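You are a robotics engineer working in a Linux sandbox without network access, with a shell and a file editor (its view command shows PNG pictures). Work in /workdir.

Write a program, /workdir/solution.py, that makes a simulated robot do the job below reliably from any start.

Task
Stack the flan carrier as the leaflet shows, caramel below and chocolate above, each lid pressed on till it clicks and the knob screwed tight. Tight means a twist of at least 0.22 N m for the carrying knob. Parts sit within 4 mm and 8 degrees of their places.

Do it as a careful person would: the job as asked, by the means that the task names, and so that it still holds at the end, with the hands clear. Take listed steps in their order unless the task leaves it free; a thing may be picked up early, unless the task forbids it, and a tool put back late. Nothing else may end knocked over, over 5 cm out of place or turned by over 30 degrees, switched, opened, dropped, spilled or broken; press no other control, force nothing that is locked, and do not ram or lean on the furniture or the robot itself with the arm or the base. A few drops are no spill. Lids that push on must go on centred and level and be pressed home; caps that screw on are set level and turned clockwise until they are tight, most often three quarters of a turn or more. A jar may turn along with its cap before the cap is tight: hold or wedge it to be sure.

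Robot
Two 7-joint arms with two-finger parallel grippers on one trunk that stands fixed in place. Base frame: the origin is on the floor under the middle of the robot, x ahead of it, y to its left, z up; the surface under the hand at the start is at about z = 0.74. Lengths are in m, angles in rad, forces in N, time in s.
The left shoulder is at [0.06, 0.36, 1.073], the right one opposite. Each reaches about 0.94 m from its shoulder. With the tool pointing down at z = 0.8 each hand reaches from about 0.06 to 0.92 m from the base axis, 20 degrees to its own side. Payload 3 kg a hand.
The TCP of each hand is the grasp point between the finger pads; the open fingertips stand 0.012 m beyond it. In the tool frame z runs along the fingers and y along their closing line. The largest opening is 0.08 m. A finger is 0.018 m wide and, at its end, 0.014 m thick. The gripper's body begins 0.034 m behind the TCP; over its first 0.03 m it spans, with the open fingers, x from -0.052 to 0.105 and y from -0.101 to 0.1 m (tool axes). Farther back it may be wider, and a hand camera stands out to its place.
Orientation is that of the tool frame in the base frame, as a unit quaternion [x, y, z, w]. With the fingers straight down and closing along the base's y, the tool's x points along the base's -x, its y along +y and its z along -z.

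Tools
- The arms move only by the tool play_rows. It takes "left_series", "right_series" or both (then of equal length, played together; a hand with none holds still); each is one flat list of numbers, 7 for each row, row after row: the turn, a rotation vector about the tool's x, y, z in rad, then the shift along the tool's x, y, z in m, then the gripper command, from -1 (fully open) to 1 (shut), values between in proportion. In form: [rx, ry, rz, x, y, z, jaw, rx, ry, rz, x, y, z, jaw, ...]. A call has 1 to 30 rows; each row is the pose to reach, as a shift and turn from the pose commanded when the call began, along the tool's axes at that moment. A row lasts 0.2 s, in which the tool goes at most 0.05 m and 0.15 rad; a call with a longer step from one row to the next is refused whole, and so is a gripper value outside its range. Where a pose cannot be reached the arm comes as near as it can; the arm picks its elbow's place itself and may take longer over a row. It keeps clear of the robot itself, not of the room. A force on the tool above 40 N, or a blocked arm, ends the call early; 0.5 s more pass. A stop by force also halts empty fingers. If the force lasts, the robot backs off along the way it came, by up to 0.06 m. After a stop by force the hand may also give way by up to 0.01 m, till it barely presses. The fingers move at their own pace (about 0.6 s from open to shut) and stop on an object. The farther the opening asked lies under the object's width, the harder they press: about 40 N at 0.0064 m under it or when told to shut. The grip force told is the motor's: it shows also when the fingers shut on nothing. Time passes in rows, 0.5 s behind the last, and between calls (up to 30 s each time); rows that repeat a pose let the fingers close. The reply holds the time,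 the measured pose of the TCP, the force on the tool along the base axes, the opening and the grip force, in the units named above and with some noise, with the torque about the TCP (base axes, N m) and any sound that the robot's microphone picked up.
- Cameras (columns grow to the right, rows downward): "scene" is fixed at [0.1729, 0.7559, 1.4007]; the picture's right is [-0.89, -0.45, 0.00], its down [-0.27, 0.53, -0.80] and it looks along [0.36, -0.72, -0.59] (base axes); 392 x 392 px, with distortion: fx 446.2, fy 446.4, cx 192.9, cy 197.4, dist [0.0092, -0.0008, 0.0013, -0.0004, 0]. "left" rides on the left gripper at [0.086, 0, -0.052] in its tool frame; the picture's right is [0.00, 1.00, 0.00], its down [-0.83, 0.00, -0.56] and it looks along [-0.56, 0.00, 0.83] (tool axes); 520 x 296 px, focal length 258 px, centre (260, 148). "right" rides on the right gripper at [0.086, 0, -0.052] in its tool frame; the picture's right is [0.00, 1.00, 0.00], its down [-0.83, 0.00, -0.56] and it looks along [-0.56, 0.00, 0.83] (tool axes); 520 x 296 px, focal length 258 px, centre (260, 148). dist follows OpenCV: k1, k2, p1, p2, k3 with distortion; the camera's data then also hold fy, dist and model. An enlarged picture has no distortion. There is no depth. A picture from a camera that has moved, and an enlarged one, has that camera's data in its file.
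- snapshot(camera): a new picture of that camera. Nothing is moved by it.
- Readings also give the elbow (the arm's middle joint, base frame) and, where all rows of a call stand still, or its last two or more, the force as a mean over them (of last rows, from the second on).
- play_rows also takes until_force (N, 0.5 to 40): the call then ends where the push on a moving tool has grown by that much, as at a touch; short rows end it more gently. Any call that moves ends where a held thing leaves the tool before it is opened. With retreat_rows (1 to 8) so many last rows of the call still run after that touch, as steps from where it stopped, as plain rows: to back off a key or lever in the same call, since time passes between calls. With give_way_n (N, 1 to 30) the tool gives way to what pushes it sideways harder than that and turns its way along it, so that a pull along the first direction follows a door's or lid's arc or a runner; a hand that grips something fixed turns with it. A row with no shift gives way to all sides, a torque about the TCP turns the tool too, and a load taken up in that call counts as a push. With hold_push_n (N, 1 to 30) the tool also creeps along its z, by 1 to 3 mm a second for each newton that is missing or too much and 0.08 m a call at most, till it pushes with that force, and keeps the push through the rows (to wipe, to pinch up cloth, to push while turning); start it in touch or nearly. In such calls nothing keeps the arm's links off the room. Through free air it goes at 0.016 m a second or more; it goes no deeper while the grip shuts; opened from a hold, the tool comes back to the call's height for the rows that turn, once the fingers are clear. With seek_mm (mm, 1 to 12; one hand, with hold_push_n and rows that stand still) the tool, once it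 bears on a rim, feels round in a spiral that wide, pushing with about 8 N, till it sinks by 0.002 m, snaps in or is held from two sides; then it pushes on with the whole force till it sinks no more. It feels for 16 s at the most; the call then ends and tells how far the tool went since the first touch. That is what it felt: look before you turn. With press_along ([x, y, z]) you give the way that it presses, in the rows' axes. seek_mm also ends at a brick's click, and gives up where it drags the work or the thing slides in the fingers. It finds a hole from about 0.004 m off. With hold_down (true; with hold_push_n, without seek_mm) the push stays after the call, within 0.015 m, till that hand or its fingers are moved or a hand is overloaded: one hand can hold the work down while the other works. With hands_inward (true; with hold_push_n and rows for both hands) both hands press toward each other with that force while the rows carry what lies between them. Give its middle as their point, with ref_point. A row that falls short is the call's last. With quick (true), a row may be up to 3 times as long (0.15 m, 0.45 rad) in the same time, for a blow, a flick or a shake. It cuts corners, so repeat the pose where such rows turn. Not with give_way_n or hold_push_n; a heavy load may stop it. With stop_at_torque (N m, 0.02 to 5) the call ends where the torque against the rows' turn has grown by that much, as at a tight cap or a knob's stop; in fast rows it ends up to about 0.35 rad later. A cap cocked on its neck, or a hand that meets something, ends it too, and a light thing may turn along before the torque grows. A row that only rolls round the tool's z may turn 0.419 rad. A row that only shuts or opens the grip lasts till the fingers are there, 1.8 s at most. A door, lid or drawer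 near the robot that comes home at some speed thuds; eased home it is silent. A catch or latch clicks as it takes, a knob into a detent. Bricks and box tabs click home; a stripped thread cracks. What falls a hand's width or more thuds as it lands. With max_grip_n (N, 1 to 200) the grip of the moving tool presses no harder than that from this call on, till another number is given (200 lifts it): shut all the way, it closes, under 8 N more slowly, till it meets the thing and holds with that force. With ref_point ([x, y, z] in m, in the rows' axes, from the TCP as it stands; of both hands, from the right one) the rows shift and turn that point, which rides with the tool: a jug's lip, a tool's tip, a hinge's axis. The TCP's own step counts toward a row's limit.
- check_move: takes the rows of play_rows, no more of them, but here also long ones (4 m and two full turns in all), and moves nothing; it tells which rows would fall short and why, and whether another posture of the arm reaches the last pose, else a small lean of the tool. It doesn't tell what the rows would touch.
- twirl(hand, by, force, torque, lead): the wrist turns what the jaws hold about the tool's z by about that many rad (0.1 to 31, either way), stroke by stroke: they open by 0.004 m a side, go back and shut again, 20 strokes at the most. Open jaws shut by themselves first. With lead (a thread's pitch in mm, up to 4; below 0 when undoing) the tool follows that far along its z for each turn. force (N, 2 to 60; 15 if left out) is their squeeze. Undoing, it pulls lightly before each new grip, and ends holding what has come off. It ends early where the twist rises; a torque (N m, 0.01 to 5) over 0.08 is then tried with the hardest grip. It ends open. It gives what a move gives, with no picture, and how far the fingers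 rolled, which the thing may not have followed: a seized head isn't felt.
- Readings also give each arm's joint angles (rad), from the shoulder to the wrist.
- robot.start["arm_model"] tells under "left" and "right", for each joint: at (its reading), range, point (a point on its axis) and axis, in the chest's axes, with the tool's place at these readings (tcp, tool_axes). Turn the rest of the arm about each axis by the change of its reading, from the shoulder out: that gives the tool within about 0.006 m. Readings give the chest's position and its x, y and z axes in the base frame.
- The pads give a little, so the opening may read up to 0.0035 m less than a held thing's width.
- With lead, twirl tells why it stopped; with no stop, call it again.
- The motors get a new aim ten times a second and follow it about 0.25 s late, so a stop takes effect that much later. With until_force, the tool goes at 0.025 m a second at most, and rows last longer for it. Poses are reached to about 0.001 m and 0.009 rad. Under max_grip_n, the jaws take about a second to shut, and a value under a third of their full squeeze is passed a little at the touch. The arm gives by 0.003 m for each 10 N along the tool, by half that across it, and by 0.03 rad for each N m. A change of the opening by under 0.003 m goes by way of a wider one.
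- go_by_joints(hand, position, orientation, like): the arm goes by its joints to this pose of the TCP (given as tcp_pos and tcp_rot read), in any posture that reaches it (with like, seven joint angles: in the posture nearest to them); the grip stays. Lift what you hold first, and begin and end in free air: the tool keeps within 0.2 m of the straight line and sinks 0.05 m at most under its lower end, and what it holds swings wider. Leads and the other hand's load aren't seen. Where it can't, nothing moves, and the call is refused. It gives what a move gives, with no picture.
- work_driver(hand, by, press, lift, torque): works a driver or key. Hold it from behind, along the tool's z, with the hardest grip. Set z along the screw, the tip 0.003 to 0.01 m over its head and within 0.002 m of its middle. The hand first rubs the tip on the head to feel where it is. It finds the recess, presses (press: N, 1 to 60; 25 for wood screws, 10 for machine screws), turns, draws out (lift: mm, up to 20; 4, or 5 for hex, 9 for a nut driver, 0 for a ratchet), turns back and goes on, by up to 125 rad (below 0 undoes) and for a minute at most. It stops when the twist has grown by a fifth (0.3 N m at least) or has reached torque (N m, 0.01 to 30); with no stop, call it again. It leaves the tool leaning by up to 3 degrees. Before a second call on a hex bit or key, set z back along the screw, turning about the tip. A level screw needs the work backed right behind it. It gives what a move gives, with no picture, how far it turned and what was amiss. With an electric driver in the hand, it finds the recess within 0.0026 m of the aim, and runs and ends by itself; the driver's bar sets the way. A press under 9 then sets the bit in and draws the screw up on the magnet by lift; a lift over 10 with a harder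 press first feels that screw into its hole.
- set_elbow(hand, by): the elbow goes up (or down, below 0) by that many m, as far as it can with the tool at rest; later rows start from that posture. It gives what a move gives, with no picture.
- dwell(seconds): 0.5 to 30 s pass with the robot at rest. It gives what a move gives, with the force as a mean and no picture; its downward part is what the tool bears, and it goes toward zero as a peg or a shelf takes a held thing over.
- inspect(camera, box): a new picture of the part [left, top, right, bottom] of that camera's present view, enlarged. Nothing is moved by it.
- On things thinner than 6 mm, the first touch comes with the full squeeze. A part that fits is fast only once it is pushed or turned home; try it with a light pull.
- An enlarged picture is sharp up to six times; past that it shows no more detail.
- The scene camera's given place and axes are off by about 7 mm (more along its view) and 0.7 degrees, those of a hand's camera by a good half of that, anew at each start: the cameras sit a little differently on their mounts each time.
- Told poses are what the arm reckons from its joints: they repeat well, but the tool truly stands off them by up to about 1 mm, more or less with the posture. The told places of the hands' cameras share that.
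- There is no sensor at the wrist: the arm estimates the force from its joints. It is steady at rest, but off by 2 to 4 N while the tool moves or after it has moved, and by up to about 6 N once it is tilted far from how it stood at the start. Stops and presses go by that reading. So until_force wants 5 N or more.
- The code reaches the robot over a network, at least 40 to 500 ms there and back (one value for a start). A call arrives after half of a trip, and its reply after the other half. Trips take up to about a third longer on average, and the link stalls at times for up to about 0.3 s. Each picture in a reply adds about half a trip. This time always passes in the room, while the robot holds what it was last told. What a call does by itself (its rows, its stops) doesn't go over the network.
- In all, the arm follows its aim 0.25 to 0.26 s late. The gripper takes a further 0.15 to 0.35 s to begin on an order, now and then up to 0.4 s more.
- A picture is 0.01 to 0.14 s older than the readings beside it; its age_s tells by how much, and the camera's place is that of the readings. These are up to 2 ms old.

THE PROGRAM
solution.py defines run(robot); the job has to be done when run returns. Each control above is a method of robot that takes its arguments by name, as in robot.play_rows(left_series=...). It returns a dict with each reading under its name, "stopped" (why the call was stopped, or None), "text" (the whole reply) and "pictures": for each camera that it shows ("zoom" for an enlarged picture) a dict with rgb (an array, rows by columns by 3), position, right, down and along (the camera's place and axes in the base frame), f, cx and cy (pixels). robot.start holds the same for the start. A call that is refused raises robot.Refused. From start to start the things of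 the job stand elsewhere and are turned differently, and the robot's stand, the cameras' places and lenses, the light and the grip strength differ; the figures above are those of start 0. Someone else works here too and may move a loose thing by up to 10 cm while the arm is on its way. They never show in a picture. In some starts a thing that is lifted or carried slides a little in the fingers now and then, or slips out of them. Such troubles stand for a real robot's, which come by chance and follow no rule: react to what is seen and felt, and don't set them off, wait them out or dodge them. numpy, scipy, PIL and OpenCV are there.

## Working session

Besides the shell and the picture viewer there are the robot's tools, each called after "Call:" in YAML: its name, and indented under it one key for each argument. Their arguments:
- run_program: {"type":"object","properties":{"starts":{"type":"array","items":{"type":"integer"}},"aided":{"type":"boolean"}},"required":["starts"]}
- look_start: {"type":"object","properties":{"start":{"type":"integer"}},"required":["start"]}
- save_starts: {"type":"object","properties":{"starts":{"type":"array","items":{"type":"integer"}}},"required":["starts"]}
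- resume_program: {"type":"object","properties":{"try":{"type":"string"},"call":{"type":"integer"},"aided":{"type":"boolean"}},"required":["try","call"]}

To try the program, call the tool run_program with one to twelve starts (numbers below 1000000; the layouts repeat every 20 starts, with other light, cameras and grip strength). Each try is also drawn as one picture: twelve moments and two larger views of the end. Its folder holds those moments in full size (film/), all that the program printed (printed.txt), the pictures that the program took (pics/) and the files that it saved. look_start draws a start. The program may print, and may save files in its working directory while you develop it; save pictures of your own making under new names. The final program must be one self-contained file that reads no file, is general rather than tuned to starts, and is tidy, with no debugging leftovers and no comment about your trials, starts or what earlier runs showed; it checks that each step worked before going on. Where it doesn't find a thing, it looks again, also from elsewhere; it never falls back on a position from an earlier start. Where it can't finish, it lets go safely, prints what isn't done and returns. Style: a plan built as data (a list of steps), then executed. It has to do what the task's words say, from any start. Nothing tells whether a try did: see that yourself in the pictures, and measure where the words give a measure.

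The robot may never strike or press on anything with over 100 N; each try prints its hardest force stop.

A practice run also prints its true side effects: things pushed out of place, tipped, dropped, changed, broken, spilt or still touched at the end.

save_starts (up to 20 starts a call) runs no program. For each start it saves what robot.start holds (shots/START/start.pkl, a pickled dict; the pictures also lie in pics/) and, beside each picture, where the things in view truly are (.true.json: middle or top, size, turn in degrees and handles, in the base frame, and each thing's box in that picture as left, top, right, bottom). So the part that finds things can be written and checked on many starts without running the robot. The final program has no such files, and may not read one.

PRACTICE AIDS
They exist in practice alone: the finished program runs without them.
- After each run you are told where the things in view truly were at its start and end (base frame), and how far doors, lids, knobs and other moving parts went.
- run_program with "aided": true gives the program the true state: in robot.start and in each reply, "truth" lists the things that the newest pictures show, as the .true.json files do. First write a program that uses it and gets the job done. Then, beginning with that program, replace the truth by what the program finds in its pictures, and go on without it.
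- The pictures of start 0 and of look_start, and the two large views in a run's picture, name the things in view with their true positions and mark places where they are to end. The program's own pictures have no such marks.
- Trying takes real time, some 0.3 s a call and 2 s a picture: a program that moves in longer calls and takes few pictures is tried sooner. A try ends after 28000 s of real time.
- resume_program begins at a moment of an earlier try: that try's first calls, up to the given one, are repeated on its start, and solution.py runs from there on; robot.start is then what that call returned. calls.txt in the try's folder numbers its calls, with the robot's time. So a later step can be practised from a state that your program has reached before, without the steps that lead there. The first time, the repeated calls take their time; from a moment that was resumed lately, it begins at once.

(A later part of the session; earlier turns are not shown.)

Call:
run_program:
  starts: [17,4,14,19,1,2]
  aided: true

```text
start 17: the program ran to its end; ended at 610 s after 330 calls; force stops 0; side effects: none; picture: runs/018_start17/film.png
truly, at the start (base frame, m): flan carrier base middle [0.64, 0.13, 0.808], turned -90.0 degrees; short spacer middle [0.683, -0.054, 0.75], turned -117.0 degrees; cup rack middle [0.506, 0.419, 0.751], turned -102.0 degrees; caramel flan cup middle [0.457, 0.25, 0.76], turned 119.0 degrees; caramel flan cup middle [0.46, 0.119, 0.76], turned -63.0 degrees; caramel flan cup middle [0.679, 0.287, 0.76], turned 49.0 degrees; long spacer middle [0.533, 0.052, 0.76], turned 108.0 degrees; cup rack middle [0.737, 0.424, 0.751], turned -92.0 degrees; chocolate flan cup middle [0.572, 0.276, 0.76], turned 74.0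 degrees; chocolate flan cup middle [0.616, 0.004, 0.76], turned -99.0 degrees; chocolate flan cup middle [0.763, 0.203, 0.76], turned -170.0 degrees; thick washer middle [0.412, -0.208, 0.744], turned 18.0 degrees; flan lid middle [0.763, -0.083, 0.751], turned -77.0 degrees; flan lid middle [0.462, 0.01, 0.751], turned -86.0 degrees; flan lid middle [0.77, 0.02, 0.751], turned -88.0 degrees; flan lid middle [0.878, -0.138, 0.751], turned 17.0 degrees
truly, at the end (base frame, m): flan carrier base middle [0.64, 0.13, 0.808], turned -90.0 degrees; cup rack middle [0.629, 0.129, 0.779], turned -89.0 degrees; caramel flan cup middle [0.665, 0.088, 0.772], turned 84.0 degrees; caramel flan cup middle [0.663, 0.171, 0.772], turned 151.0 degrees; long spacer middle [0.641, 0.13, 0.81], turned 70.0 degrees; cup rack middle [0.629, 0.129, 0.841], turned -87.0 degrees; chocolate flan cup middle [0.666, 0.088, 0.834], turned -2.0 degrees; chocolate flan cup middle [0.663, 0.171, 0.834], turned -26.0 degrees; chocolate flan cup middle [0.593, 0.128, 0.834], turned -51.0 degrees; thick washer middle [0.412, -0.208, 0.744], turned 18.0 degrees; flan lid middle [0.593, 0.129, 0.797], turned -75.0 degrees; flan lid middle [0.663, 0.171, 0.797], turned -68.0 degrees; flan lid middle [0.665, 0.088, 0.797], turned -100.0 degrees; flan lid middle [0.878, -0.138, 0.751], turned 17.0 degrees; flan lid middle [0.772, -0.187, 0.751], turned -67.0 degrees; flan lid middle [0.677, -0.154, 0.751], turned 112.0 degrees
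caramel cup: the caramel cup slid in the fingers
red lid: the right hand did not get where it was sent
red lid: the right hand did not get where it was sent
red lid: the right hand did not get where it was sent
red lid: the right hand did not get where it was sent
red lid: the right hand did not get where it was sent
Stopped: the right hand did not get where it was sent
Not done: red lid, red lid, red lid, washer, knob

start 4: the program ran to its end; ended at 1672 s after 806 calls; force stops 0; side effects: none; picture: runs/018_start4/film.png
truly, at the start (base frame, m): flan carrier base middle [0.703, 0.031, 0.808], turned -103.0 degrees; short spacer middle [0.443, -0.018, 0.75], turned 88.0 degrees; cup rack middle [0.492, 0.3, 0.751], turned 119.0 degrees; caramel flan cup middle [0.402, 0.059, 0.76], turned -124.0 degrees; caramel flan cup middle [0.661, 0.203, 0.76], turned -84.0 degrees; caramel flan cup middle [0.543, 0.025, 0.76], turned -98.0 degrees; long spacer middle [0.55, -0.056, 0.76], turned -139.0 degrees; cup rack middle [0.727, 0.338, 0.751], turned -1.0 degrees; chocolate flan cup middle [0.542, 0.147, 0.76], turned 136.0 degrees; chocolate flan cup middle [0.52, -0.297, 0.76], turned -42.0 degrees; chocolate flan cup middle [0.746, 0.171, 0.76], turned -92.0 degrees; thick washer middle [0.443, -0.212, 0.744], turned -158.0 degrees; flan lid middle [0.735, -0.243, 0.751], turned -178.0 degrees; flan lid middle [0.473, -0.124, 0.751], turned -112.0 degrees; flan lid middle [0.568, -0.137, 0.751], turned -105.0 degrees; flan lid middle [0.435, -0.314, 0.751], turned -94.0 degrees
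truly, at the end (base frame, m): flan carrier base middle [0.716, -0.314, 0.808], turned -141.0 degrees; short spacer middle [0.717, -0.314, 0.758], turned 112.0 degrees; cup rack middle [0.728, -0.309, 0.779], turned 112.0 degrees; caramel flan cup middle [0.68, -0.284, 0.772], turned -172.0 degrees; caramel flan cup middle [0.712, -0.363, 0.781], turned -164.0 degrees; long spacer middle [0.716, -0.314, 0.81], turned 114.0 degrees; cup rack middle [0.706, -0.307, 0.841], turned -122.0 degrees; chocolate flan cup middle [0.759, -0.29, 0.837], turned -143.0 degrees; chocolate flan cup middle [0.714, -0.36, 0.838], turned -104.0 degrees; chocolate flan cup middle [0.676, -0.289, 0.834], turned -88.0 degrees; thick washer middle [0.716, -0.313, 0.856], turned 82.0 degrees; flan lid middle [0.753, -0.304, 0.805], turned 177.0 degrees; flan lid middle [0.68, -0.284, 0.797], turned 128.0 degrees; flan lid middle [0.718, -0.368, 0.805], turned 48.0 degrees; flan lid middle [0.714, -0.357, 0.863], turned -15.0 degrees; flan lid middle [0.676, -0.289, 0.859], turned 151.0 degrees
caramel cup: the caramel cup slid in the fingers
yellow lid: the yellow lid slid in the fingers
yellow lid: the yellow lid slid in the fingers
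yellow lid: the yellow lid slid in the fingers
yellow lid: the yellow lid slid in the fingers
yellow lid: the yellow lid slid in the fingers
long spacer: the long spacer slid in the fingers
red lid: the red lid slid in the fingers
knob: the knob did not get tight
knob: no knob was found
knob: no knob was found
knob: the right hand did not get where it was sent
knob: the right hand did not get where it was sent
Stopped: the right hand did not get where it was sent
Not done: knob

start 14: the program ran to its end; ended at 2090 s after 911 calls; force stops 0; side effects: none; picture: runs/018_start14/film.png
truly, at the start (base frame, m): flan carrier base middle [0.64, 0.23, 0.808], turned -90.0 degrees; short spacer middle [0.589, -0.142, 0.75], turned -69.0 degrees; cup rack middle [0.526, 0.52, 0.751], turned -66.0 degrees; caramel flan cup middle [0.514, 0.245, 0.76], turned 178.0 degrees; caramel flan cup middle [0.821, -0.076, 0.76], turned 37.0 degrees; caramel flan cup middle [0.679, 0.36, 0.76], turned -91.0 degrees; long spacer middle [0.54, 0.022, 0.76], turned -173.0 degrees; cup rack middle [0.85, 0.563, 0.751], turned -15.0 degrees; chocolate flan cup middle [0.438, 0.328, 0.76], turned 153.0 degrees; chocolate flan cup middle [0.768, 0.258, 0.76], turned 38.0 degrees; chocolate flan cup middle [0.558, 0.354, 0.76], turned -3.0 degrees; thick washer middle [0.494, -0.123, 0.744], turned -118.0 degrees; flan lid middle [0.738, 0.068, 0.751], turned -152.0 degrees; flan lid middle [0.436, 0.193, 0.751], turned 3.0 degrees; flan lid middle [0.575, -0.061, 0.751], turned -32.0 degrees; flan lid middle [0.45, -0.043, 0.751], turned 84.0 degrees
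truly, at the end (base frame, m): flan carrier base middle [0.64, 0.231, 0.808], turned -90.0 degrees; short spacer middle [0.64, 0.231, 0.758], turned -10.0 degrees; cup rack middle [0.628, 0.231, 0.779], turned -93.0 degrees; caramel flan cup middle [0.591, 0.232, 0.772], turned 156.0 degrees; caramel flan cup middle [0.666, 0.271, 0.772], turned -143.0 degrees; cup rack middle [0.646, 0.22, 0.841], turned 28.0 degrees; chocolate flan cup middle [0.667, 0.272, 0.834], turned 158.0 degrees; chocolate flan cup middle [0.593, 0.232, 0.834], turned 136.0 degrees; flan lid middle [0.591, 0.232, 0.797], turned -131.0 degrees; flan lid middle [0.666, 0.271, 0.797], turned 15.0 degrees; flan lid middle [0.593, 0.232, 0.859], turned -72.0 degrees; sugar pot lid middle [0.395, -0.42, 0.754], turned -90.0 degrees; drain bung middle [0.465, 0.677, 0.753], turned -90.0 degrees; post tip middle [0.525, 0.649, 0.75], turned -90.0 degrees; cruet stand middle [0.559, -0.42, 0.752], turned -90.0 degrees; toothpick holder middle [0.41, -0.3, 0.773], turned -90.0 degrees
chocolate cup: no chocolate cup could be gripped
knob: the knob did not run down its thread
knob: no knob was found
knob: no knob was found
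knob: no knob was found
knob: no knob was found
Stopped: no knob was found
Not done: knob

start 19: the program ran to its end; ended at 314 s after 170 calls; force stops 0; side effects: none; picture: runs/018_start19/film.png
truly, at the start (base frame, m): flan carrier base middle [0.586, 0.097, 0.808], turned -88.0 degrees; short spacer middle [0.391, -0.198, 0.75], turned 38.0 degrees; cup rack middle [0.473, 0.345, 0.751], turned -90.0 degrees; caramel flan cup middle [0.432, 0.222, 0.76], turned 64.0 degrees; caramel flan cup middle [0.695, -0.082, 0.76], turned -148.0 degrees; caramel flan cup middle [0.721, 0.121, 0.76], turned -141.0 degrees; long spacer middle [0.598, -0.281, 0.76], turned -168.0 degrees; cup rack middle [0.633, 0.408, 0.751], turned 175.0 degrees; chocolate flan cup middle [0.572, 0.227, 0.76], turned -170.0 degrees; chocolate flan cup middle [0.495, -0.085, 0.76], turned -92.0 degrees; chocolate flan cup middle [0.705, 0.233, 0.76], turned 106.0 degrees; thick washer middle [0.391, -0.254, 0.744], turned 114.0 degrees; flan lid middle [0.421, 0.059, 0.751], turned -116.0 degrees; flan lid middle [0.4, -0.088, 0.751], turned -102.0 degrees; flan lid middle [0.477, -0.222, 0.751], turned -139.0 degrees; flan lid middle [0.589, -0.143, 0.751], turned -174.0 degrees
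truly, at the end (base frame, m): flan carrier base middle [0.584, 0.098, 0.808], turned -88.0 degrees; short spacer middle [0.585, 0.098, 0.758], turned 18.0 degrees; cup rack middle [0.473, 0.345, 0.751], turned -90.0 degrees; caramel flan cup middle [0.48, 0.224, 0.76], turned -142.0 degrees; caramel flan cup middle [0.589, 0.05, 0.772], turned -122.0 degrees; caramel flan cup middle [0.623, 0.126, 0.771], turned 147.0 degrees; long spacer middle [0.598, -0.281, 0.76], turned -168.0 degrees; cup rack middle [0.573, 0.103, 0.78], turned -114.0 degrees; chocolate flan cup middle [0.572, 0.227, 0.76], turned -170.0 degrees; chocolate flan cup middle [0.495, -0.085, 0.76], turned -92.0 degrees; chocolate flan cup middle [0.705, 0.233, 0.76], turned 106.0 degrees; thick washer middle [0.391, -0.254, 0.744], turned 114.0 degrees; flan lid middle [0.421, 0.059, 0.751], turned -116.0 degrees; flan lid middle [0.4, -0.088, 0.751], turned -102.0 degrees; flan lid middle [0.477, -0.222, 0.751], turned -139.0 degrees; flan lid middle [0.589, -0.143, 0.751], turned -174.0 degrees
caramel cup: the caramel cup slid in the fingers
caramel cup: the caramel cup would not go on
caramel cup: the caramel cup slid in the fingers
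caramel cup: the caramel cup would not go on
caramel cup: the caramel cup slid in the fingers
Stopped: the caramel cup slid in the fingers
Not done: caramel cup, yellow lid, yellow lid, yellow lid, long spacer, rack, chocolate cup, chocolate cup, chocolate cup, red lid, red lid, red lid, washer, knob

start 1: the program ran to its end; ended at 1399 s after 781 calls; force stops 0; side effects: none; picture: runs/018_start1/film.png
truly, at the start (base frame, m): flan carrier base middle [0.566, 0.119, 0.808], turned -85.0 degrees; short spacer middle [0.489, -0.199, 0.75], turned -136.0 degrees; cup rack middle [0.481, 0.402, 0.751], turned -82.0 degrees; caramel flan cup middle [0.412, 0.278, 0.76], turned -84.0 degrees; caramel flan cup middle [0.712, 0.009, 0.76], turned -28.0 degrees; caramel flan cup middle [0.636, 0.262, 0.76], turned 56.0 degrees; long spacer middle [0.417, -0.144, 0.76], turned 125.0 degrees; cup rack middle [0.69, 0.449, 0.751], turned 165.0 degrees; chocolate flan cup middle [0.542, 0.262, 0.76], turned -74.0 degrees; chocolate flan cup middle [0.528, -0.014, 0.76], turned 178.0 degrees; chocolate flan cup middle [0.716, 0.269, 0.76], turned -89.0 degrees; thick washer middle [0.409, -0.202, 0.744], turned 177.0 degrees; flan lid middle [0.685, -0.097, 0.751], turned -91.0 degrees; flan lid middle [0.396, -0.007, 0.751], turned -65.0 degrees; flan lid middle [0.606, -0.198, 0.751], turned -81.0 degrees; flan lid middle [0.623, -0.017, 0.751], turned -94.0 degrees
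truly, at the end (base frame, m): flan carrier base middle [0.569, 0.122, 0.808], turned -85.0 degrees; short spacer middle [0.57, 0.122, 0.758], turned -96.0 degrees; cup rack middle [0.558, 0.123, 0.841], turned -95.0 degrees; caramel flan cup middle [0.598, 0.16, 0.772], turned -31.0 degrees; caramel flan cup middle [0.522, 0.127, 0.772], turned 104.0 degrees; long spacer middle [0.569, 0.122, 0.81], turned 111.0 degrees; cup rack middle [0.557, 0.123, 0.779], turned -97.0 degrees; chocolate flan cup middle [0.522, 0.126, 0.834], turned 18.0 degrees; chocolate flan cup middle [0.598, 0.162, 0.834], turned 119.0 degrees; chocolate flan cup middle [0.591, 0.078, 0.834], turned -113.0 degrees; thick washer middle [0.409, -0.202, 0.744], turned 177.0 degrees; flan lid middle [0.522, 0.127, 0.797], turned -65.0 degrees; flan lid middle [0.598, 0.16, 0.797], turned 4.0 degrees; flan lid middle [0.623, -0.017, 0.751], turned -94.0 degrees; flan lid middle [0.753, -0.19, 0.751], turned 119.0 degrees; flan lid middle [0.413, 0.13, 0.751], turned 46.0 degrees
rack: the rack slid in the fingers
caramel cup: the caramel cup slid in the fingers
yellow lid: the yellow lid slid in the fingers
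chocolate cup: the chocolate cup is not at its place
chocolate cup: no chocolate cup was found
chocolate cup: no chocolate cup was found
chocolate cup: no chocolate cup could be gripped
chocolate cup: no chocolate cup could be gripped
Stopped: no chocolate cup could be gripped
Not done: chocolate cup, red lid, red lid, red lid, washer, knob

start 2: the program ran to its end; ended at 870 s after 398 calls; force stops 0; side effects: none; picture: runs/018_start2/film.png
truly, at the start (base frame, m): flan carrier base middle [0.64, 0.18, 0.808], turned -90.0 degrees; short spacer middle [0.523, -0.087, 0.75], turned -93.0 degrees; cup rack middle [0.518, 0.466, 0.751], turned -55.0 degrees; caramel flan cup middle [0.459, 0.32, 0.76], turned -96.0 degrees; caramel flan cup middle [0.68, -0.112, 0.76], turned 136.0 degrees; caramel flan cup middle [0.745, 0.317, 0.76], turned -89.0 degrees; long spacer middle [0.509, -0.15, 0.76], turned 108.0 degrees; cup rack middle [0.768, 0.495, 0.751], turned -105.0 degrees; chocolate flan cup middle [0.624, 0.321, 0.76], turned -90.0 degrees; chocolate flan cup middle [0.534, 0.045, 0.76], turned -102.0 degrees; chocolate flan cup middle [0.769, 0.175, 0.76], turned -109.0 degrees; thick washer middle [0.595, -0.118, 0.744], turned -146.0 degrees; flan lid middle [0.752, 0.008, 0.751], turned -120.0 degrees; flan lid middle [0.491, 0.229, 0.751], turned -11.0 degrees; flan lid middle [0.647, 0.008, 0.751], turned 167.0 degrees; flan lid middle [0.499, 0.135, 0.751], turned -25.0 degrees
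truly, at the end (base frame, m): flan carrier base middle [0.639, 0.18, 0.808], turned -90.0 degrees; cup rack middle [0.627, 0.183, 0.779], turned -101.0 degrees; caramel flan cup middle [0.67, 0.215, 0.772], turned 33.0 degrees; caramel flan cup middle [0.593, 0.189, 0.772], turned 51.0 degrees; caramel flan cup middle [0.654, 0.136, 0.772], turned 22.0 degrees; long spacer middle [0.638, 0.18, 0.81], turned 148.0 degrees; cup rack middle [0.626, 0.182, 0.841], turned -102.0 degrees; chocolate flan cup middle [0.591, 0.19, 0.834], turned 90.0 degrees; chocolate flan cup middle [0.653, 0.135, 0.834], turned 171.0 degrees; thick washer middle [0.638, 0.18, 0.856], turned -70.0 degrees; flan lid middle [0.654, 0.136, 0.797], turned -70.0 degrees; flan lid middle [0.67, 0.215, 0.797], turned 30.0 degrees; flan lid middle [0.593, 0.189, 0.797], turned 115.0 degrees; flan lid middle [0.591, 0.19, 0.859], turned 42.0 degrees; flan lid middle [0.653, 0.135, 0.859], turned -62.0 degrees; flan lid middle [0.67, 0.215, 0.859], turned -73.0 degrees
chocolate cup: the chocolate cup slid in the fingers
The carrier is stacked.
```

```bash
cd /workdir; ls; ls runs | tail -12; wc -l src/*.py dev/*.py
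```

```text
dev
pics
runs
shots
solution.py
src
start0
014_start4
014_start7
014_start8
015_start14
016_start0
017_start0
018_start1
018_start14
018_start17
018_start19
018_start2
018_start4
  118 src/a_head.py
  426 src/b_vision.py
  182 src/c_arm.py
  285 src/d_scene.py
  317 src/e_job.py
    8 dev/build.py
    9 dev/data.py
   45 dev/debug.py
   47 dev/lib0.py
   53 dev/lib1.py
   14 dev/mont.py
   44 dev/ov.py
   26 dev/t_detect.py
   54 dev/t_joint.py
   17 dev/t_ov1.py
   13 dev/t_ov2.py
   16 dev/t_ov3.py
   13 dev/t_ov4.py
   50 dev/t_stereo.py
    7 dev/truth.py
 1744 total
```

```bash
cd /workdir; cat src/a_head.py src/c_arm.py
```

```text
"""Stacks the flan carrier: spacers, racks, cups, lids, washer and carrying knob.

The hand cameras survey the table and are calibrated on what they see. Each part is
found again just before it is gripped, measured in the fingers, set on its measured
place under a force guard, and looked at before the next step begins.
"""
import math
from dataclasses import dataclass, field, replace
from typing import Optional

import cv2
import numpy as np
from scipy import ndimage
from scipy.optimize import least_squares
from scipy.spatial.transform import Rotation

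TABLE = 0.74
TAU = 2 * math.pi
UP = np.array([0.0, 0.0, 1.0])
DOWN = np.diag([-1.0, 1.0, -1.0])
rad = math.radians


# ---------------------------------------------------------------- the parts

@dataclass(frozen=True)
class Kind:
    """A part as upright cylinders (radius, bottom, top), with where it is gripped."""
    name: str
    colour: str
    count: int
    drums: tuple
    radius: float
    height: float
    grip_height: float = 0.0
    grip_width: float = 0.0


RING_OFFSET = 0.048
RING = (0.0286, 0.0241, 0.0016, 0.0038)
CUP_DRUMS = ((0.0247, 0.0406, 0.0395),)
LID_DRUMS = ((0.0292, 0.001, 0.0073), (0.0076, 0.009, 0.022))
KNOB_DRUMS = ((0.0115, 0.0005, 0.02), (0.0075, 0.02, 0.04), (0.0175, 0.04, 0.053))

BASE = Kind("base", "steel", 1, ((0.0757, 0.0075, 0.008), (0.0035, 0.008, 0.136)), 0.076, 0.137)
SHORT = Kind("short spacer", "black", 1, ((0.0096, 0.0004, 0.0197),), 0.01, 0.02, 0.018, 0.02)
LONG = Kind("long spacer", "black", 1, ((0.0096, 0.0, 0.039),), 0.01, 0.04, 0.036, 0.02)
RACK = Kind("rack", "blue", 2, ((0.0105, 0.0005, 0.0217),), 0.077, 0.022, 0.02, 0.022)
CARAMEL = Kind("caramel cup", "caramel", 3, CUP_DRUMS, 0.027, 0.04, 0.037, 0.054)
CHOCOLATE = Kind("chocolate cup", "chocolate", 3, CUP_DRUMS, 0.027, 0.04, 0.037, 0.054)
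YELLOW = Kind("yellow lid", "yellow", 3, LID_DRUMS, 0.03, 0.023, 0.023, 0.016)
RED = Kind("red lid", "red", 3, LID_DRUMS, 0.03, 0.023, 0.023, 0.016)
WASHER = Kind("washer", "green", 1, ((0.0132, 0.0, 0.0075),), 0.014, 0.008, 0.0138, 0.028)
KNOB = Kind("knob", "black", 1, KNOB_DRUMS, 0.019, 0.054, 0.0495, 0.037)
FINGER = Kind("finger", "black", 2, ((0.0105, 0.0, 0.06),), 0.0105, 0.06)
LOOSE = (SHORT, LONG, RACK, CARAMEL, CHOCOLATE, YELLOW, RED, WASHER, KNOB)


@dataclass(eq=False)
class Part:
    """A part's pose: the middle of its underside and its axes, in the base frame."""
    kind: Kind
    pos: np.ndarray
    rot: np.ndarray = field(default_factory=lambda: np.eye(3))
    score: float = 0.0

    @property
    def yaw(self):
        return math.atan2(self.rot[1, 0], self.rot[0, 0])

    @property
    def tilt(self):
        return math.acos(min(1.0, self.rot[2, 2]))

    @property
    def middle(self):
        return self.pos + self.rot[:, 2] * (self.kind.drums[0][1] + self.kind.drums[-1][2]) / 2

    def follow(self, old, new):
        """This part after the frame that it rides on has gone from old to new."""
        change = new.rot @ old.rot.T
        return replace(self, pos=new.pos + change @ (self.pos - old.pos), rot=change @ self.rot)


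class Trouble(Exception):
    """An attempt at a step did not work."""


def turn(vector):
    return Rotation.from_rotvec(vector).as_matrix()


def spin(yaw):
    return turn([0.0, 0.0, yaw])


def heading(angle):
    return np.array([math.cos(angle), math.sin(angle), 0.0])


def wrap(angle, period=TAU):
    return (angle + period / 2) % period - period / 2


def gap(a, b):
    """Distance of two points seen from above."""
    return math.hypot(a[0] - b[0], a[1] - b[1])


def at_height(point, z):
    return np.array([point[0], point[1], z])



def circle(radius, count):
    angles = np.linspace(0, TAU, count, endpoint=False)
    return radius * np.stack([np.cos(angles), np.sin(angles), 0 * angles], 1)

# ---------------------------------------------------------------- the arms

@dataclass(frozen=True, eq=False)
class Pose:
    """A place of the TCP. At yaw 0 the camera is on the robot's side; tilt is about the closing line."""
    pos: np.ndarray
    yaw: float = 0.0
    tilt: float = 0.0

    @property
    def rot(self):
        return spin(self.yaw) @ turn([0.0, self.tilt, 0.0]) @ DOWN

    def at(self, z):
        return replace(self, pos=at_height(self.pos, z))

    def raised(self, by):
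        return self.at(self.pos[2] + by)

    def toward(self, goal, step, swing=0.12):
        """Even steps from here to a goal."""
        shift, yaw, tilt = goal.pos - self.pos, goal.yaw - self.yaw, goal.tilt - self.tilt
        count = math.ceil(max(np.linalg.norm(shift) / step, math.hypot(yaw, tilt) / swing, 1))
        return [Pose(self.pos + shift * share, self.yaw + yaw * share, self.tilt + tilt * share)
                for share in np.arange(1, count + 1) / count]


def clearance(poses, points, opening, load=None):
    """The least distance between the points and the hand, with its load, in any of the poses."""
    boxes = [((-0.024, -0.102, -0.1), (0.024, 0.102, -0.034)),
             ((-0.052, -0.02, -0.09), (0.112, 0.02, -0.034)),
             ((-0.06, -0.06, -0.28), (0.06, 0.06, -0.1)),
             ((-0.011, -opening / 2 - 0.024, -0.034), (0.011, opening / 2 + 0.024, -0.008)),
             ((-0.009, -opening / 2 - 0.014, -0.008), (0.009, opening / 2 + 0.014, 0.012))]
    if load:
        boxes.append(((-load.radius, -load.radius, 0.0), (load.radius, load.radius, load.grip_height)))
    least = 0.05
    for pose in poses:
        local = (points[(np.abs(points - pose.pos)[:, :2] < 0.2).all(1)] - pose.pos) @ pose.rot
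        for low, high in boxes if len(local) else ():
            outside = np.maximum(low - local, local - high)
            depth = np.minimum(outside.max(1), 0)
            least = min(least, (np.linalg.norm(outside.clip(0), axis=1) + depth).min())
    return least


class Arm:
    """One arm with its gripper and camera. held is the gripped part where it now is."""

    def __init__(self, robot, side):
        self.robot, self.side = robot, side
        self.sign = 1 if side == "left" else -1
        self.shoulder = np.add(robot.start["chest position"], [0.06, 0.36 * self.sign, 0.0])
        self.lens = Lens()
        self.jaw = -1.0
        self.held = None
        self.lean = 0.0
        self.heard = ""
        self.read(robot.start)

    def read(self, reply):
        before = self.held and Part(FINGER, self.pos, self.rot)
        self.pos = np.array(reply[self.side + "_tcp_pos"], float)
        self.rot = Rotation.from_quat(reply[self.side + "_tcp_rot"]).as_matrix()
        self.force = np.array(reply[self.side + "_contact_force"], float)
        self.torque = np.array(reply[self.side + "_torque"], float)
        self.width = reply[self.side + "_gripper_width"]
        self.heard += "".join(line for line in reply["text"].splitlines() if line.startswith("heard"))
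        if self.held:
            self.held = self.held.follow(before, Part(FINGER, self.pos, self.rot))
        trace(self, reply)  #D
        return reply

    def azimuth(self, point):
        return math.atan2(point[1] - self.shoulder[1], point[0] - self.shoulder[0])

    def unwound(self, yaw, point):
        """The yaw counted as the wrist, whose range is lopsided, has to take it."""
        middle = self.azimuth(point) - self.sign * rad(45)
        return middle + wrap(yaw - middle)

    @property
    def pose(self):
        yaw = self.unwound(math.atan2(-self.rot[0, 1], self.rot[1, 1]), self.pos)
        return Pose(self.pos, yaw, math.asin(-self.rot[:, 2] @ heading(yaw)))

    def reaches(self, pose):
        axis = pose.rot[:, 2]
        wrist = pose.pos - 0.207 * axis - self.shoulder
        stretch = math.hypot(wrist @ axis, np.linalg.norm(np.cross(wrist, axis)) - 0.088)
        twist = pose.yaw - self.azimuth(pose.pos) + self.sign * rad(45)
        return 0.27 < stretch < 0.708 and abs(twist) < rad(152)

    def pose_for(self, point, yaw):
        """The pose, at a yaw, that puts the underside of the held part at a point."""
        pose = Pose(point, yaw, self.lean)
        return replace(pose, pos=point - pose.rot @ self.rot.T @ (self.held.pos - self.pos))

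    def play(self, poses, **options):
        """Plays one row for each pose."""
        rows = []
        for pose in poses:
            rows += [*Rotation.from_matrix(self.rot.T @ pose.rot).as_rotvec(),
                     *self.rot.T @ (pose.pos - self.pos), self.jaw]
        return self.play_rows(rows, **options)

    def play_rows(self, rows, **options):
        reply = self.read(self.robot.play_rows(
            **{self.side + "_series": [float(value) for value in rows]}, **options))
        if self.held and self.width < self.held.kind.grip_width - 0.007:
            lost, self.held = self.held, None
            raise Trouble(f"the {lost.kind.name} slipped out of the fingers")
        return reply

    def stay(self, rows=1, **options):
        return self.play_rows([0, 0, 0, 0, 0, 0, self.jaw] * rows, **options)

    def move(self, *goals, step=0.04, **options):
        """Goes through the goals in straight lines; returns the last reply."""
        route = [self.pose]
        for goal in goals:
            route += route[-1].toward(goal, step)
        route = route[1:] + route[-1:]
        for first in range(0, len(route), 25):
            reply = self.play(route[first:first + 25], **options)
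            if reply["stopped"]:
                break
        return reply

    def go(self, *goals):
        """Moves through free air, and checks that the hand has arrived."""
        self.move(*goals)
        if np.linalg.norm(self.pos - goals[-1].pos) > 0.01:
            self.move(self.pose.raised(0.005), self.pose.at(max(self.pos[2], goals[-1].pos[2])), goals[-1])
        if np.linalg.norm(self.pos - goals[-1].pos) > 0.01:
            raise Trouble(f"the {self.side} hand did not get where it was sent")

    def settle(self, goal):
        """Works off what a move has left over."""
        for share in (0.9, 0.7, 0.7):
            if gap(self.pos, goal.pos) < 0.0004:
                break
            self.move(replace(goal, pos=self.pos + share * (goal.pos - self.pos)), step=0.003)

    def feel(self, *goals, step=0.005, expected=0.0):
        """Moves slowly through the goals, or to a touch; tells whether it touched.

        A stop farther than expected from the end counts as a touch only if it repeats.
        """
        for _ in range(5):
            before = self.pos
            if not self.move(*goals, step=step, until_force=6)["stopped"]:
                return False
            goals = goals[-1:]
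            if (np.linalg.norm(self.pos - before) < 0.003
                    or np.linalg.norm(self.pos - goals[0].pos) < expected):
                break
            self.move(self.pose.raised(0.001))
        return True

    def set_opening(self, width):
        self.jaw = float(np.clip(1 - width / 0.04, -1, 1))

    def shut(self):
        self.set_opening(0)
        self.stay(2)

    def let_go(self, margin=0.012):
        self.held = None
        self.set_opening(self.width + margin)
        self.stay(2)

    def snapshot(self):
        """A picture, and where the fingers stand in it."""
        upright = self.rot @ DOWN
        fingers = [Part(FINGER, self.pos + self.rot @ [0, y * (self.width / 2 + 0.007), 0.013], upright)
                   for y in (-1, 1)]
        return traced(self.robot.snapshot(camera=self.side))["pictures"][self.side], self.lens, fingers

    def look(self):
        return View(*self.snapshot())
```

```bash
cd /workdir; cat src/d_scene.py
```

```text
# ---------------------------------------------------------------- the table

# Survey stations as (x, y, tilt) for the left arm, mirrored for the right one.
# Each gives two pictures from side by side.
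STATIONS = {"left": ((0.42, 0.42, 12), (0.42, 0.06, 12), (0.62, 0.06, -8), (0.62, 0.42, -8)),
            "right": ((0.42, -0.2, 12), (0.62, -0.2, -8))}
SURVEY_HEIGHT = 1.12
HOVER = TABLE + 0.14


@dataclass(frozen=True)
class Step:
    """One part of the leaflet: how it goes on, and its place (height over the table, rack, ring)."""
    action: str
    kind: Kind
    height: float
    tier: Optional[int] = None
    ring: Optional[int] = None


def surface(part):
    """Points on a part's upper rims, for keeping clear of it."""
    points = [centre + circle(outer, 16) + z * UP
              for centre, outer, _, low, high in solids(part.kind, True)
              for z in np.arange(high, low, -0.012)]
    return part.pos + np.concatenate(points) @ part.rot.T


class Scene:
    """What is known of the table: loose parts, the stack on the base, and other things."""

    def __init__(self, robot):
        self.arms = [Arm(robot, "left"), Arm(robot, "right")]
        self.loose = []
        self.base = None
        self.done = []
        self.cloud = np.zeros((0, 3))
        self.spots = []
        self.facing = math.pi
        self.yaws = [math.pi, math.pi]

    # ------------------------------------------------------------ the stack

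    def place_of(self, step):
        yaw = self.yaws[step.tier or 0]
        pos = at_height(self.base.pos, TABLE + step.height)
        if step.ring is not None:
            pos += RING_OFFSET * heading(yaw + step.ring * TAU / 3)
        return Part(step.kind, pos, spin(yaw))

    @property
    def stack(self):
        return [self.place_of(step) for step in self.done]

    def showing(self, tier):
        """A rack and what shows on it: its lids, and the cups that have none yet."""
        uppermost = {step.ring: step for step in self.done if step.tier == tier}
        return [self.place_of(step) for step in uppermost.values()]

    def set_yaw(self, tier, yaw):
        self.yaws[tier] = self.facing + wrap(yaw - self.facing, TAU / 3)

    @property
    def top_tier(self):
        return max((step.tier for step in self.done if step.tier is not None), default=None)

    def fit_tier(self, tier, view, others=()):
        """One rack, with what it carries, as a view shows it."""
        rack, *riders = self.showing(tier)
        seen = fit(rack, [view], "xyc", (0.008, 0.005, 0.003), riders, [*others, *self.stack])
        log("tier", tier, seen, rack)  #D
        return seen

    def measure_stack(self, view, others=()):
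        """Measures the base and the top rack near their last places; tells whether they are there."""
        tier, others = self.top_tier, [*others, *self.stack]
        guesses = [self.base]
        if tier is not None:
            rack = self.fit_tier(tier, view, others)
            if rack.score < 0.5:
                return False
            guesses.append(Part(BASE, at_height(rack.pos, TABLE)))
        base = max((fit(guess, [view], others=others) for guess in guesses), key=lambda base: base.score)
        log("base", base, self.base)  #D
        if base.score < 0.5 if tier is None else base.score < 0.3 or gap(base.pos, rack.pos) > 0.004:
            return False
        self.base = base
        if tier is not None:
            self.set_yaw(tier, rack.yaw)
        return True

    def seek_stack(self, view, others=()):
        """Searches a view for the base, which may have been moved or turned."""
        known, yaws, tier = self.base, self.yaws, self.top_tier
        if tier is None:
            guesses = [(base, 0.0) for base in plate_matches([view], known.pos, 0.15)]
        else:
            rack, *riders = self.showing(tier)
            guesses = [(Part(BASE, at_height(match.pos, TABLE)), match.yaw - rack.yaw)
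                       for match in rack_matches(rack, view, riders, 0.15)]
        for self.base, turned in [(known, 0.0), *guesses]:
            self.yaws = [self.facing + wrap(yaw + turned - self.facing, TAU / 3) for yaw in yaws]
            if self.measure_stack(view, others):
                return True
        self.base, self.yaws = known, yaws
        return False

    def find_stack(self, arm):
        """Looks for the base from farther up, and from other sides if need be."""
        for back, side in ((0.0, 0.0), (0.06, 0.1), (0.06, -0.1), (-0.06, 0.0)):
            pose = Pose(at_height(self.base.pos, 1.08) + [-back, side, 0])
            if arm.reaches(pose):
                self.travel(arm, pose)
                if self.seek_stack(arm.look(), [arm.held] if arm.held else []):
                    return
        raise Trouble("the base was not found")

    # ------------------------------------------------------------ moving about

    def obstacles(self, without=None):
        parts = [self.base, *self.stack, *self.loose] if self.base else []
        return np.concatenate([self.cloud] + [surface(part) for part in parts if part is not without])

    def park(self, arm):
        home = Pose(np.array([0.42, 0.52 * arm.sign, SURVEY_HEIGHT]))
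        if np.linalg.norm(arm.pos - home.pos) > 0.03:
            self.cross(arm, home)

    def travel(self, arm, goal):
        """Takes a hand to a goal, once the other one is out of the way."""
        for other in self.arms:
            if other is not arm:
                self.park(other)
        self.cross(arm, goal)

    def cross(self, arm, goal):
        """Goes up, across and down, at the lowest height that is clear."""
        here, points = arm.pose, self.obstacles()
        load = arm.held.kind if arm.held else None
        for z in np.arange(HOVER, 1.2, 0.03):
            start, end = here.at(max(z, here.pos[2])), goal.at(max(z, goal.pos[2]))
            if clearance([start, *start.toward(end, 0.015)], points, 0.08, load) > 0.03:
                break
        else:
            start, end = here.at(SURVEY_HEIGHT), goal.at(SURVEY_HEIGHT)
        arm.go(start, end, goal)

    # ------------------------------------------------------------ loose parts

    def survey(self):
        """Looks over the table with both hands, calibrates their cameras and maps it."""
        pairs, views = [], []
        for arm in self.arms:
            arm.go(arm.pose.at(SURVEY_HEIGHT))
        for arm in self.arms[::-1]:
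            shots = []
            for x, y, tilt in STATIONS[arm.side]:
                for side in (0.035, -0.035):
                    self.travel(arm, Pose(np.array([x, y + side, SURVEY_HEIGHT]), 0.0, rad(tilt)))
                    shots.append(arm.snapshot())
            count = len(shots)
            for yaw, z in ((0, 0.99), (75, 0.93), (-75, 0.93)):
                self.travel(arm, Pose(np.array([0.48, 0.04 + 0.16 * arm.sign, z]), rad(yaw)))
                shots.append(arm.snapshot())
            arm.lens.balance([shot[0] for shot in shots])
            own = [View(*shot) for shot in shots]
            pairs += zip(own[0:count:2], own[1:count:2])
            views += own
        calibrate([arm.lens for arm in self.arms], [group for _, group in gather(views, LOOSE)])
        self.base = max((fit(base, views) for base in plate_matches(views, (0.6, 0.1), 0.35)),
                        key=lambda base: base.score)
        found = [part for part, _ in gather(views, LOOSE) if gap(part.pos, self.base.pos) > BASE.radius]
        for kind in LOOSE:
            self.loose += [part for part in found if part.kind is kind and part.score > 0.25][:kind.count]
        cloud = standing(np.concatenate([stereo(*pair) for pair in pairs]))
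        for part in (self.base, *self.loose):
            cloud = cloud[(np.linalg.norm((cloud - part.pos)[:, :2], axis=1) > part.kind.radius + 0.018)
                          | (cloud[:, 2] > TABLE + part.kind.height + 0.03)]
        self.cloud = cloud
        self.face_leaflet()
        sure = [part.pos for part in self.loose if part.score > 0.8]
        self.spots = [(a + 2 * b) / 3 for a in sure for b in sure]
        report(self)  #D

    def face_leaflet(self):
        """Takes the reader's side of the carrier from the plane of the leaflet behind it."""
        x, y, z = (self.cloud - self.base.pos).T
        plane = np.stack([np.ones_like(y), y, z], 1)
        within = (x > 0.1) & (x < 0.45) & (np.abs(y) < 0.17) & (z > 0.06)
        if within.sum() > 100:
            slope = least_squares(lambda k: plane[within] @ k - x[within], [0.2, 0.0, 0.5],
                                  loss="cauchy", f_scale=0.005).x[1]
            self.facing = math.pi - math.atan(slope)
            self.yaws = [self.facing] * 2

    def notice(self, view, kinds=LOOSE, others=()):
        """Brings the list of loose parts up to date; returns those that the view shows."""
        seen = []
        for kind in kinds:
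            for part in detect(view, kind):
                ray = (part.middle - view.eye)[None]
                if not any(hits(other, view.eye, ray, whole=True)[0]
                           for other in (*self.stack, *others, *view.fingers)):
                    seen.append(part)
        seen = [part for part in seen
                if not any(other.score > part.score and gap(other.pos, part.pos) < 0.02 for other in seen)]
        for part in seen:
            same = [other for other in self.loose if gap(other.pos, part.pos) < 0.015]
            if all(other.kind is part.kind for other in same) or part.score > 0.6:
                part.score += max((other.score for other in same if other.kind is part.kind), default=0)
                self.loose = [other for other in self.loose if other not in same] + [part]
        return seen

    def search(self, kind, near):
        """Looks for a part from one viewpoint after another, beginning near a place."""
        grid = [np.array([x, y, 0.0]) for x in (0.36, 0.54, 0.72) for y in (-0.3, -0.08, 0.14, 0.36, 0.55)]
        points = [near + [-0.06, 0, 0]] + sorted(grid, key=lambda point: gap(point, near))
        for z, yaw in ((1.04, 0), (0.99, 70), (0.99, -70)):
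            for point in points:
                pose = Pose(at_height(point, z), rad(yaw), rad(12))
                arm = min(self.arms, key=lambda arm: gap(arm.shoulder, point))
                if arm.reaches(pose) and clearance([pose], self.obstacles(), 0.08) > 0.03:
                    self.travel(arm, pose)
                    self.notice(arm.look())
                    if self.candidates(kind):
                        return
        raise Trouble(f"no {kind.name} was found")

    def candidates(self, kind):
        """The known parts of a kind that a hand can get at, the surest first."""
        return sorted((part for part in self.loose
                       if part.kind is kind and any(grips(arm, part) for arm in self.arms)),
                      key=lambda part: -part.score)

    def choose_grip(self, part, placers):
        """The arm and pose that take a part with most room; placers are the arms that reach its place."""
        points = self.obstacles(without=part)
        points = points[np.linalg.norm((points - part.pos)[:, :2], axis=1) < 0.2]
        options = []
        for arm in self.arms:
            for pose in grips(arm, part):
                room = clearance([pose.raised(by) for by in (0, 0.025, 0.05, 0.08, 0.12)],
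                                 points, opening_for(part.kind))
                cost = (-min(room, 0.02) - 4 * min(room, 0.007) + 0.04 * abs(pose.tilt)
                        + 0.002 * abs(pose.yaw - arm.azimuth(part.pos))
                        + 0.01 * gap(arm.shoulder, part.pos)
                        + 0.015 * (arm not in placers or pose.tilt != 0))
                options.append((cost, room, arm, pose))
        _, room, arm, pose = min(options, key=lambda option: option[0])
        log("grip", arm.side, part, f"yaw {math.degrees(pose.yaw):.0f} tilt {math.degrees(pose.tilt):.0f} room {room:.3f}")  #D
        return arm, pose

    def free_spot(self, arm, placers):
        """A pose that stands the hand's load on a free spot from which a placer can take it."""
        kind, points = arm.held.kind, self.obstacles()

        def merit(spot):
            room = np.linalg.norm((points - spot)[:, :2], axis=1).min() - kind.radius
            near = min(gap(placer.shoulder, spot) for placer in placers)
            return min(room, 0.03) - 0.03 * gap(spot, arm.pos) - max(near - 0.75, 0) - (room < 0.005)

        for spot in sorted(self.spots, key=merit, reverse=True):
            for yaw in (0, 30, -30, 60, -60, 90, -90):
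                pose = arm.pose_for(spot, arm.pose.yaw + rad(yaw))
                if arm.reaches(pose) and clearance([pose.raised(by) for by in (0, 0.04, 0.08, 0.12)],
                                                   points, opening_for(kind)) > 0.008:
                    return pose
        raise Trouble("there is no free spot on the table")


def opening_for(kind):
    return min(kind.grip_width + 0.02, 0.08)


def grips(arm, part):
    """The poses in which an arm can grip a part: upright, or leaning out to reach farther."""
    point = part.pos + part.kind.grip_height * UP
    azimuth = arm.azimuth(point)
    poses = [Pose(point, azimuth + rad(yaw)) for yaw in range(-195, 196, 15)]
    if not any(arm.reaches(pose) for pose in poses):
        poses = [Pose(point + 0.009 * math.sin(rad(tilt)) * UP, azimuth + rad(yaw + side), rad(tilt) * lean)
                 for tilt in (6, 12, 18, 24, 30) for side in (-40, -20, 0, 20, 40)
                 for yaw, lean in ((0, -1), (-180 * arm.sign, 1))]
    return [pose for pose in poses if arm.reaches(pose) and arm.reaches(pose.at(HOVER))]
```

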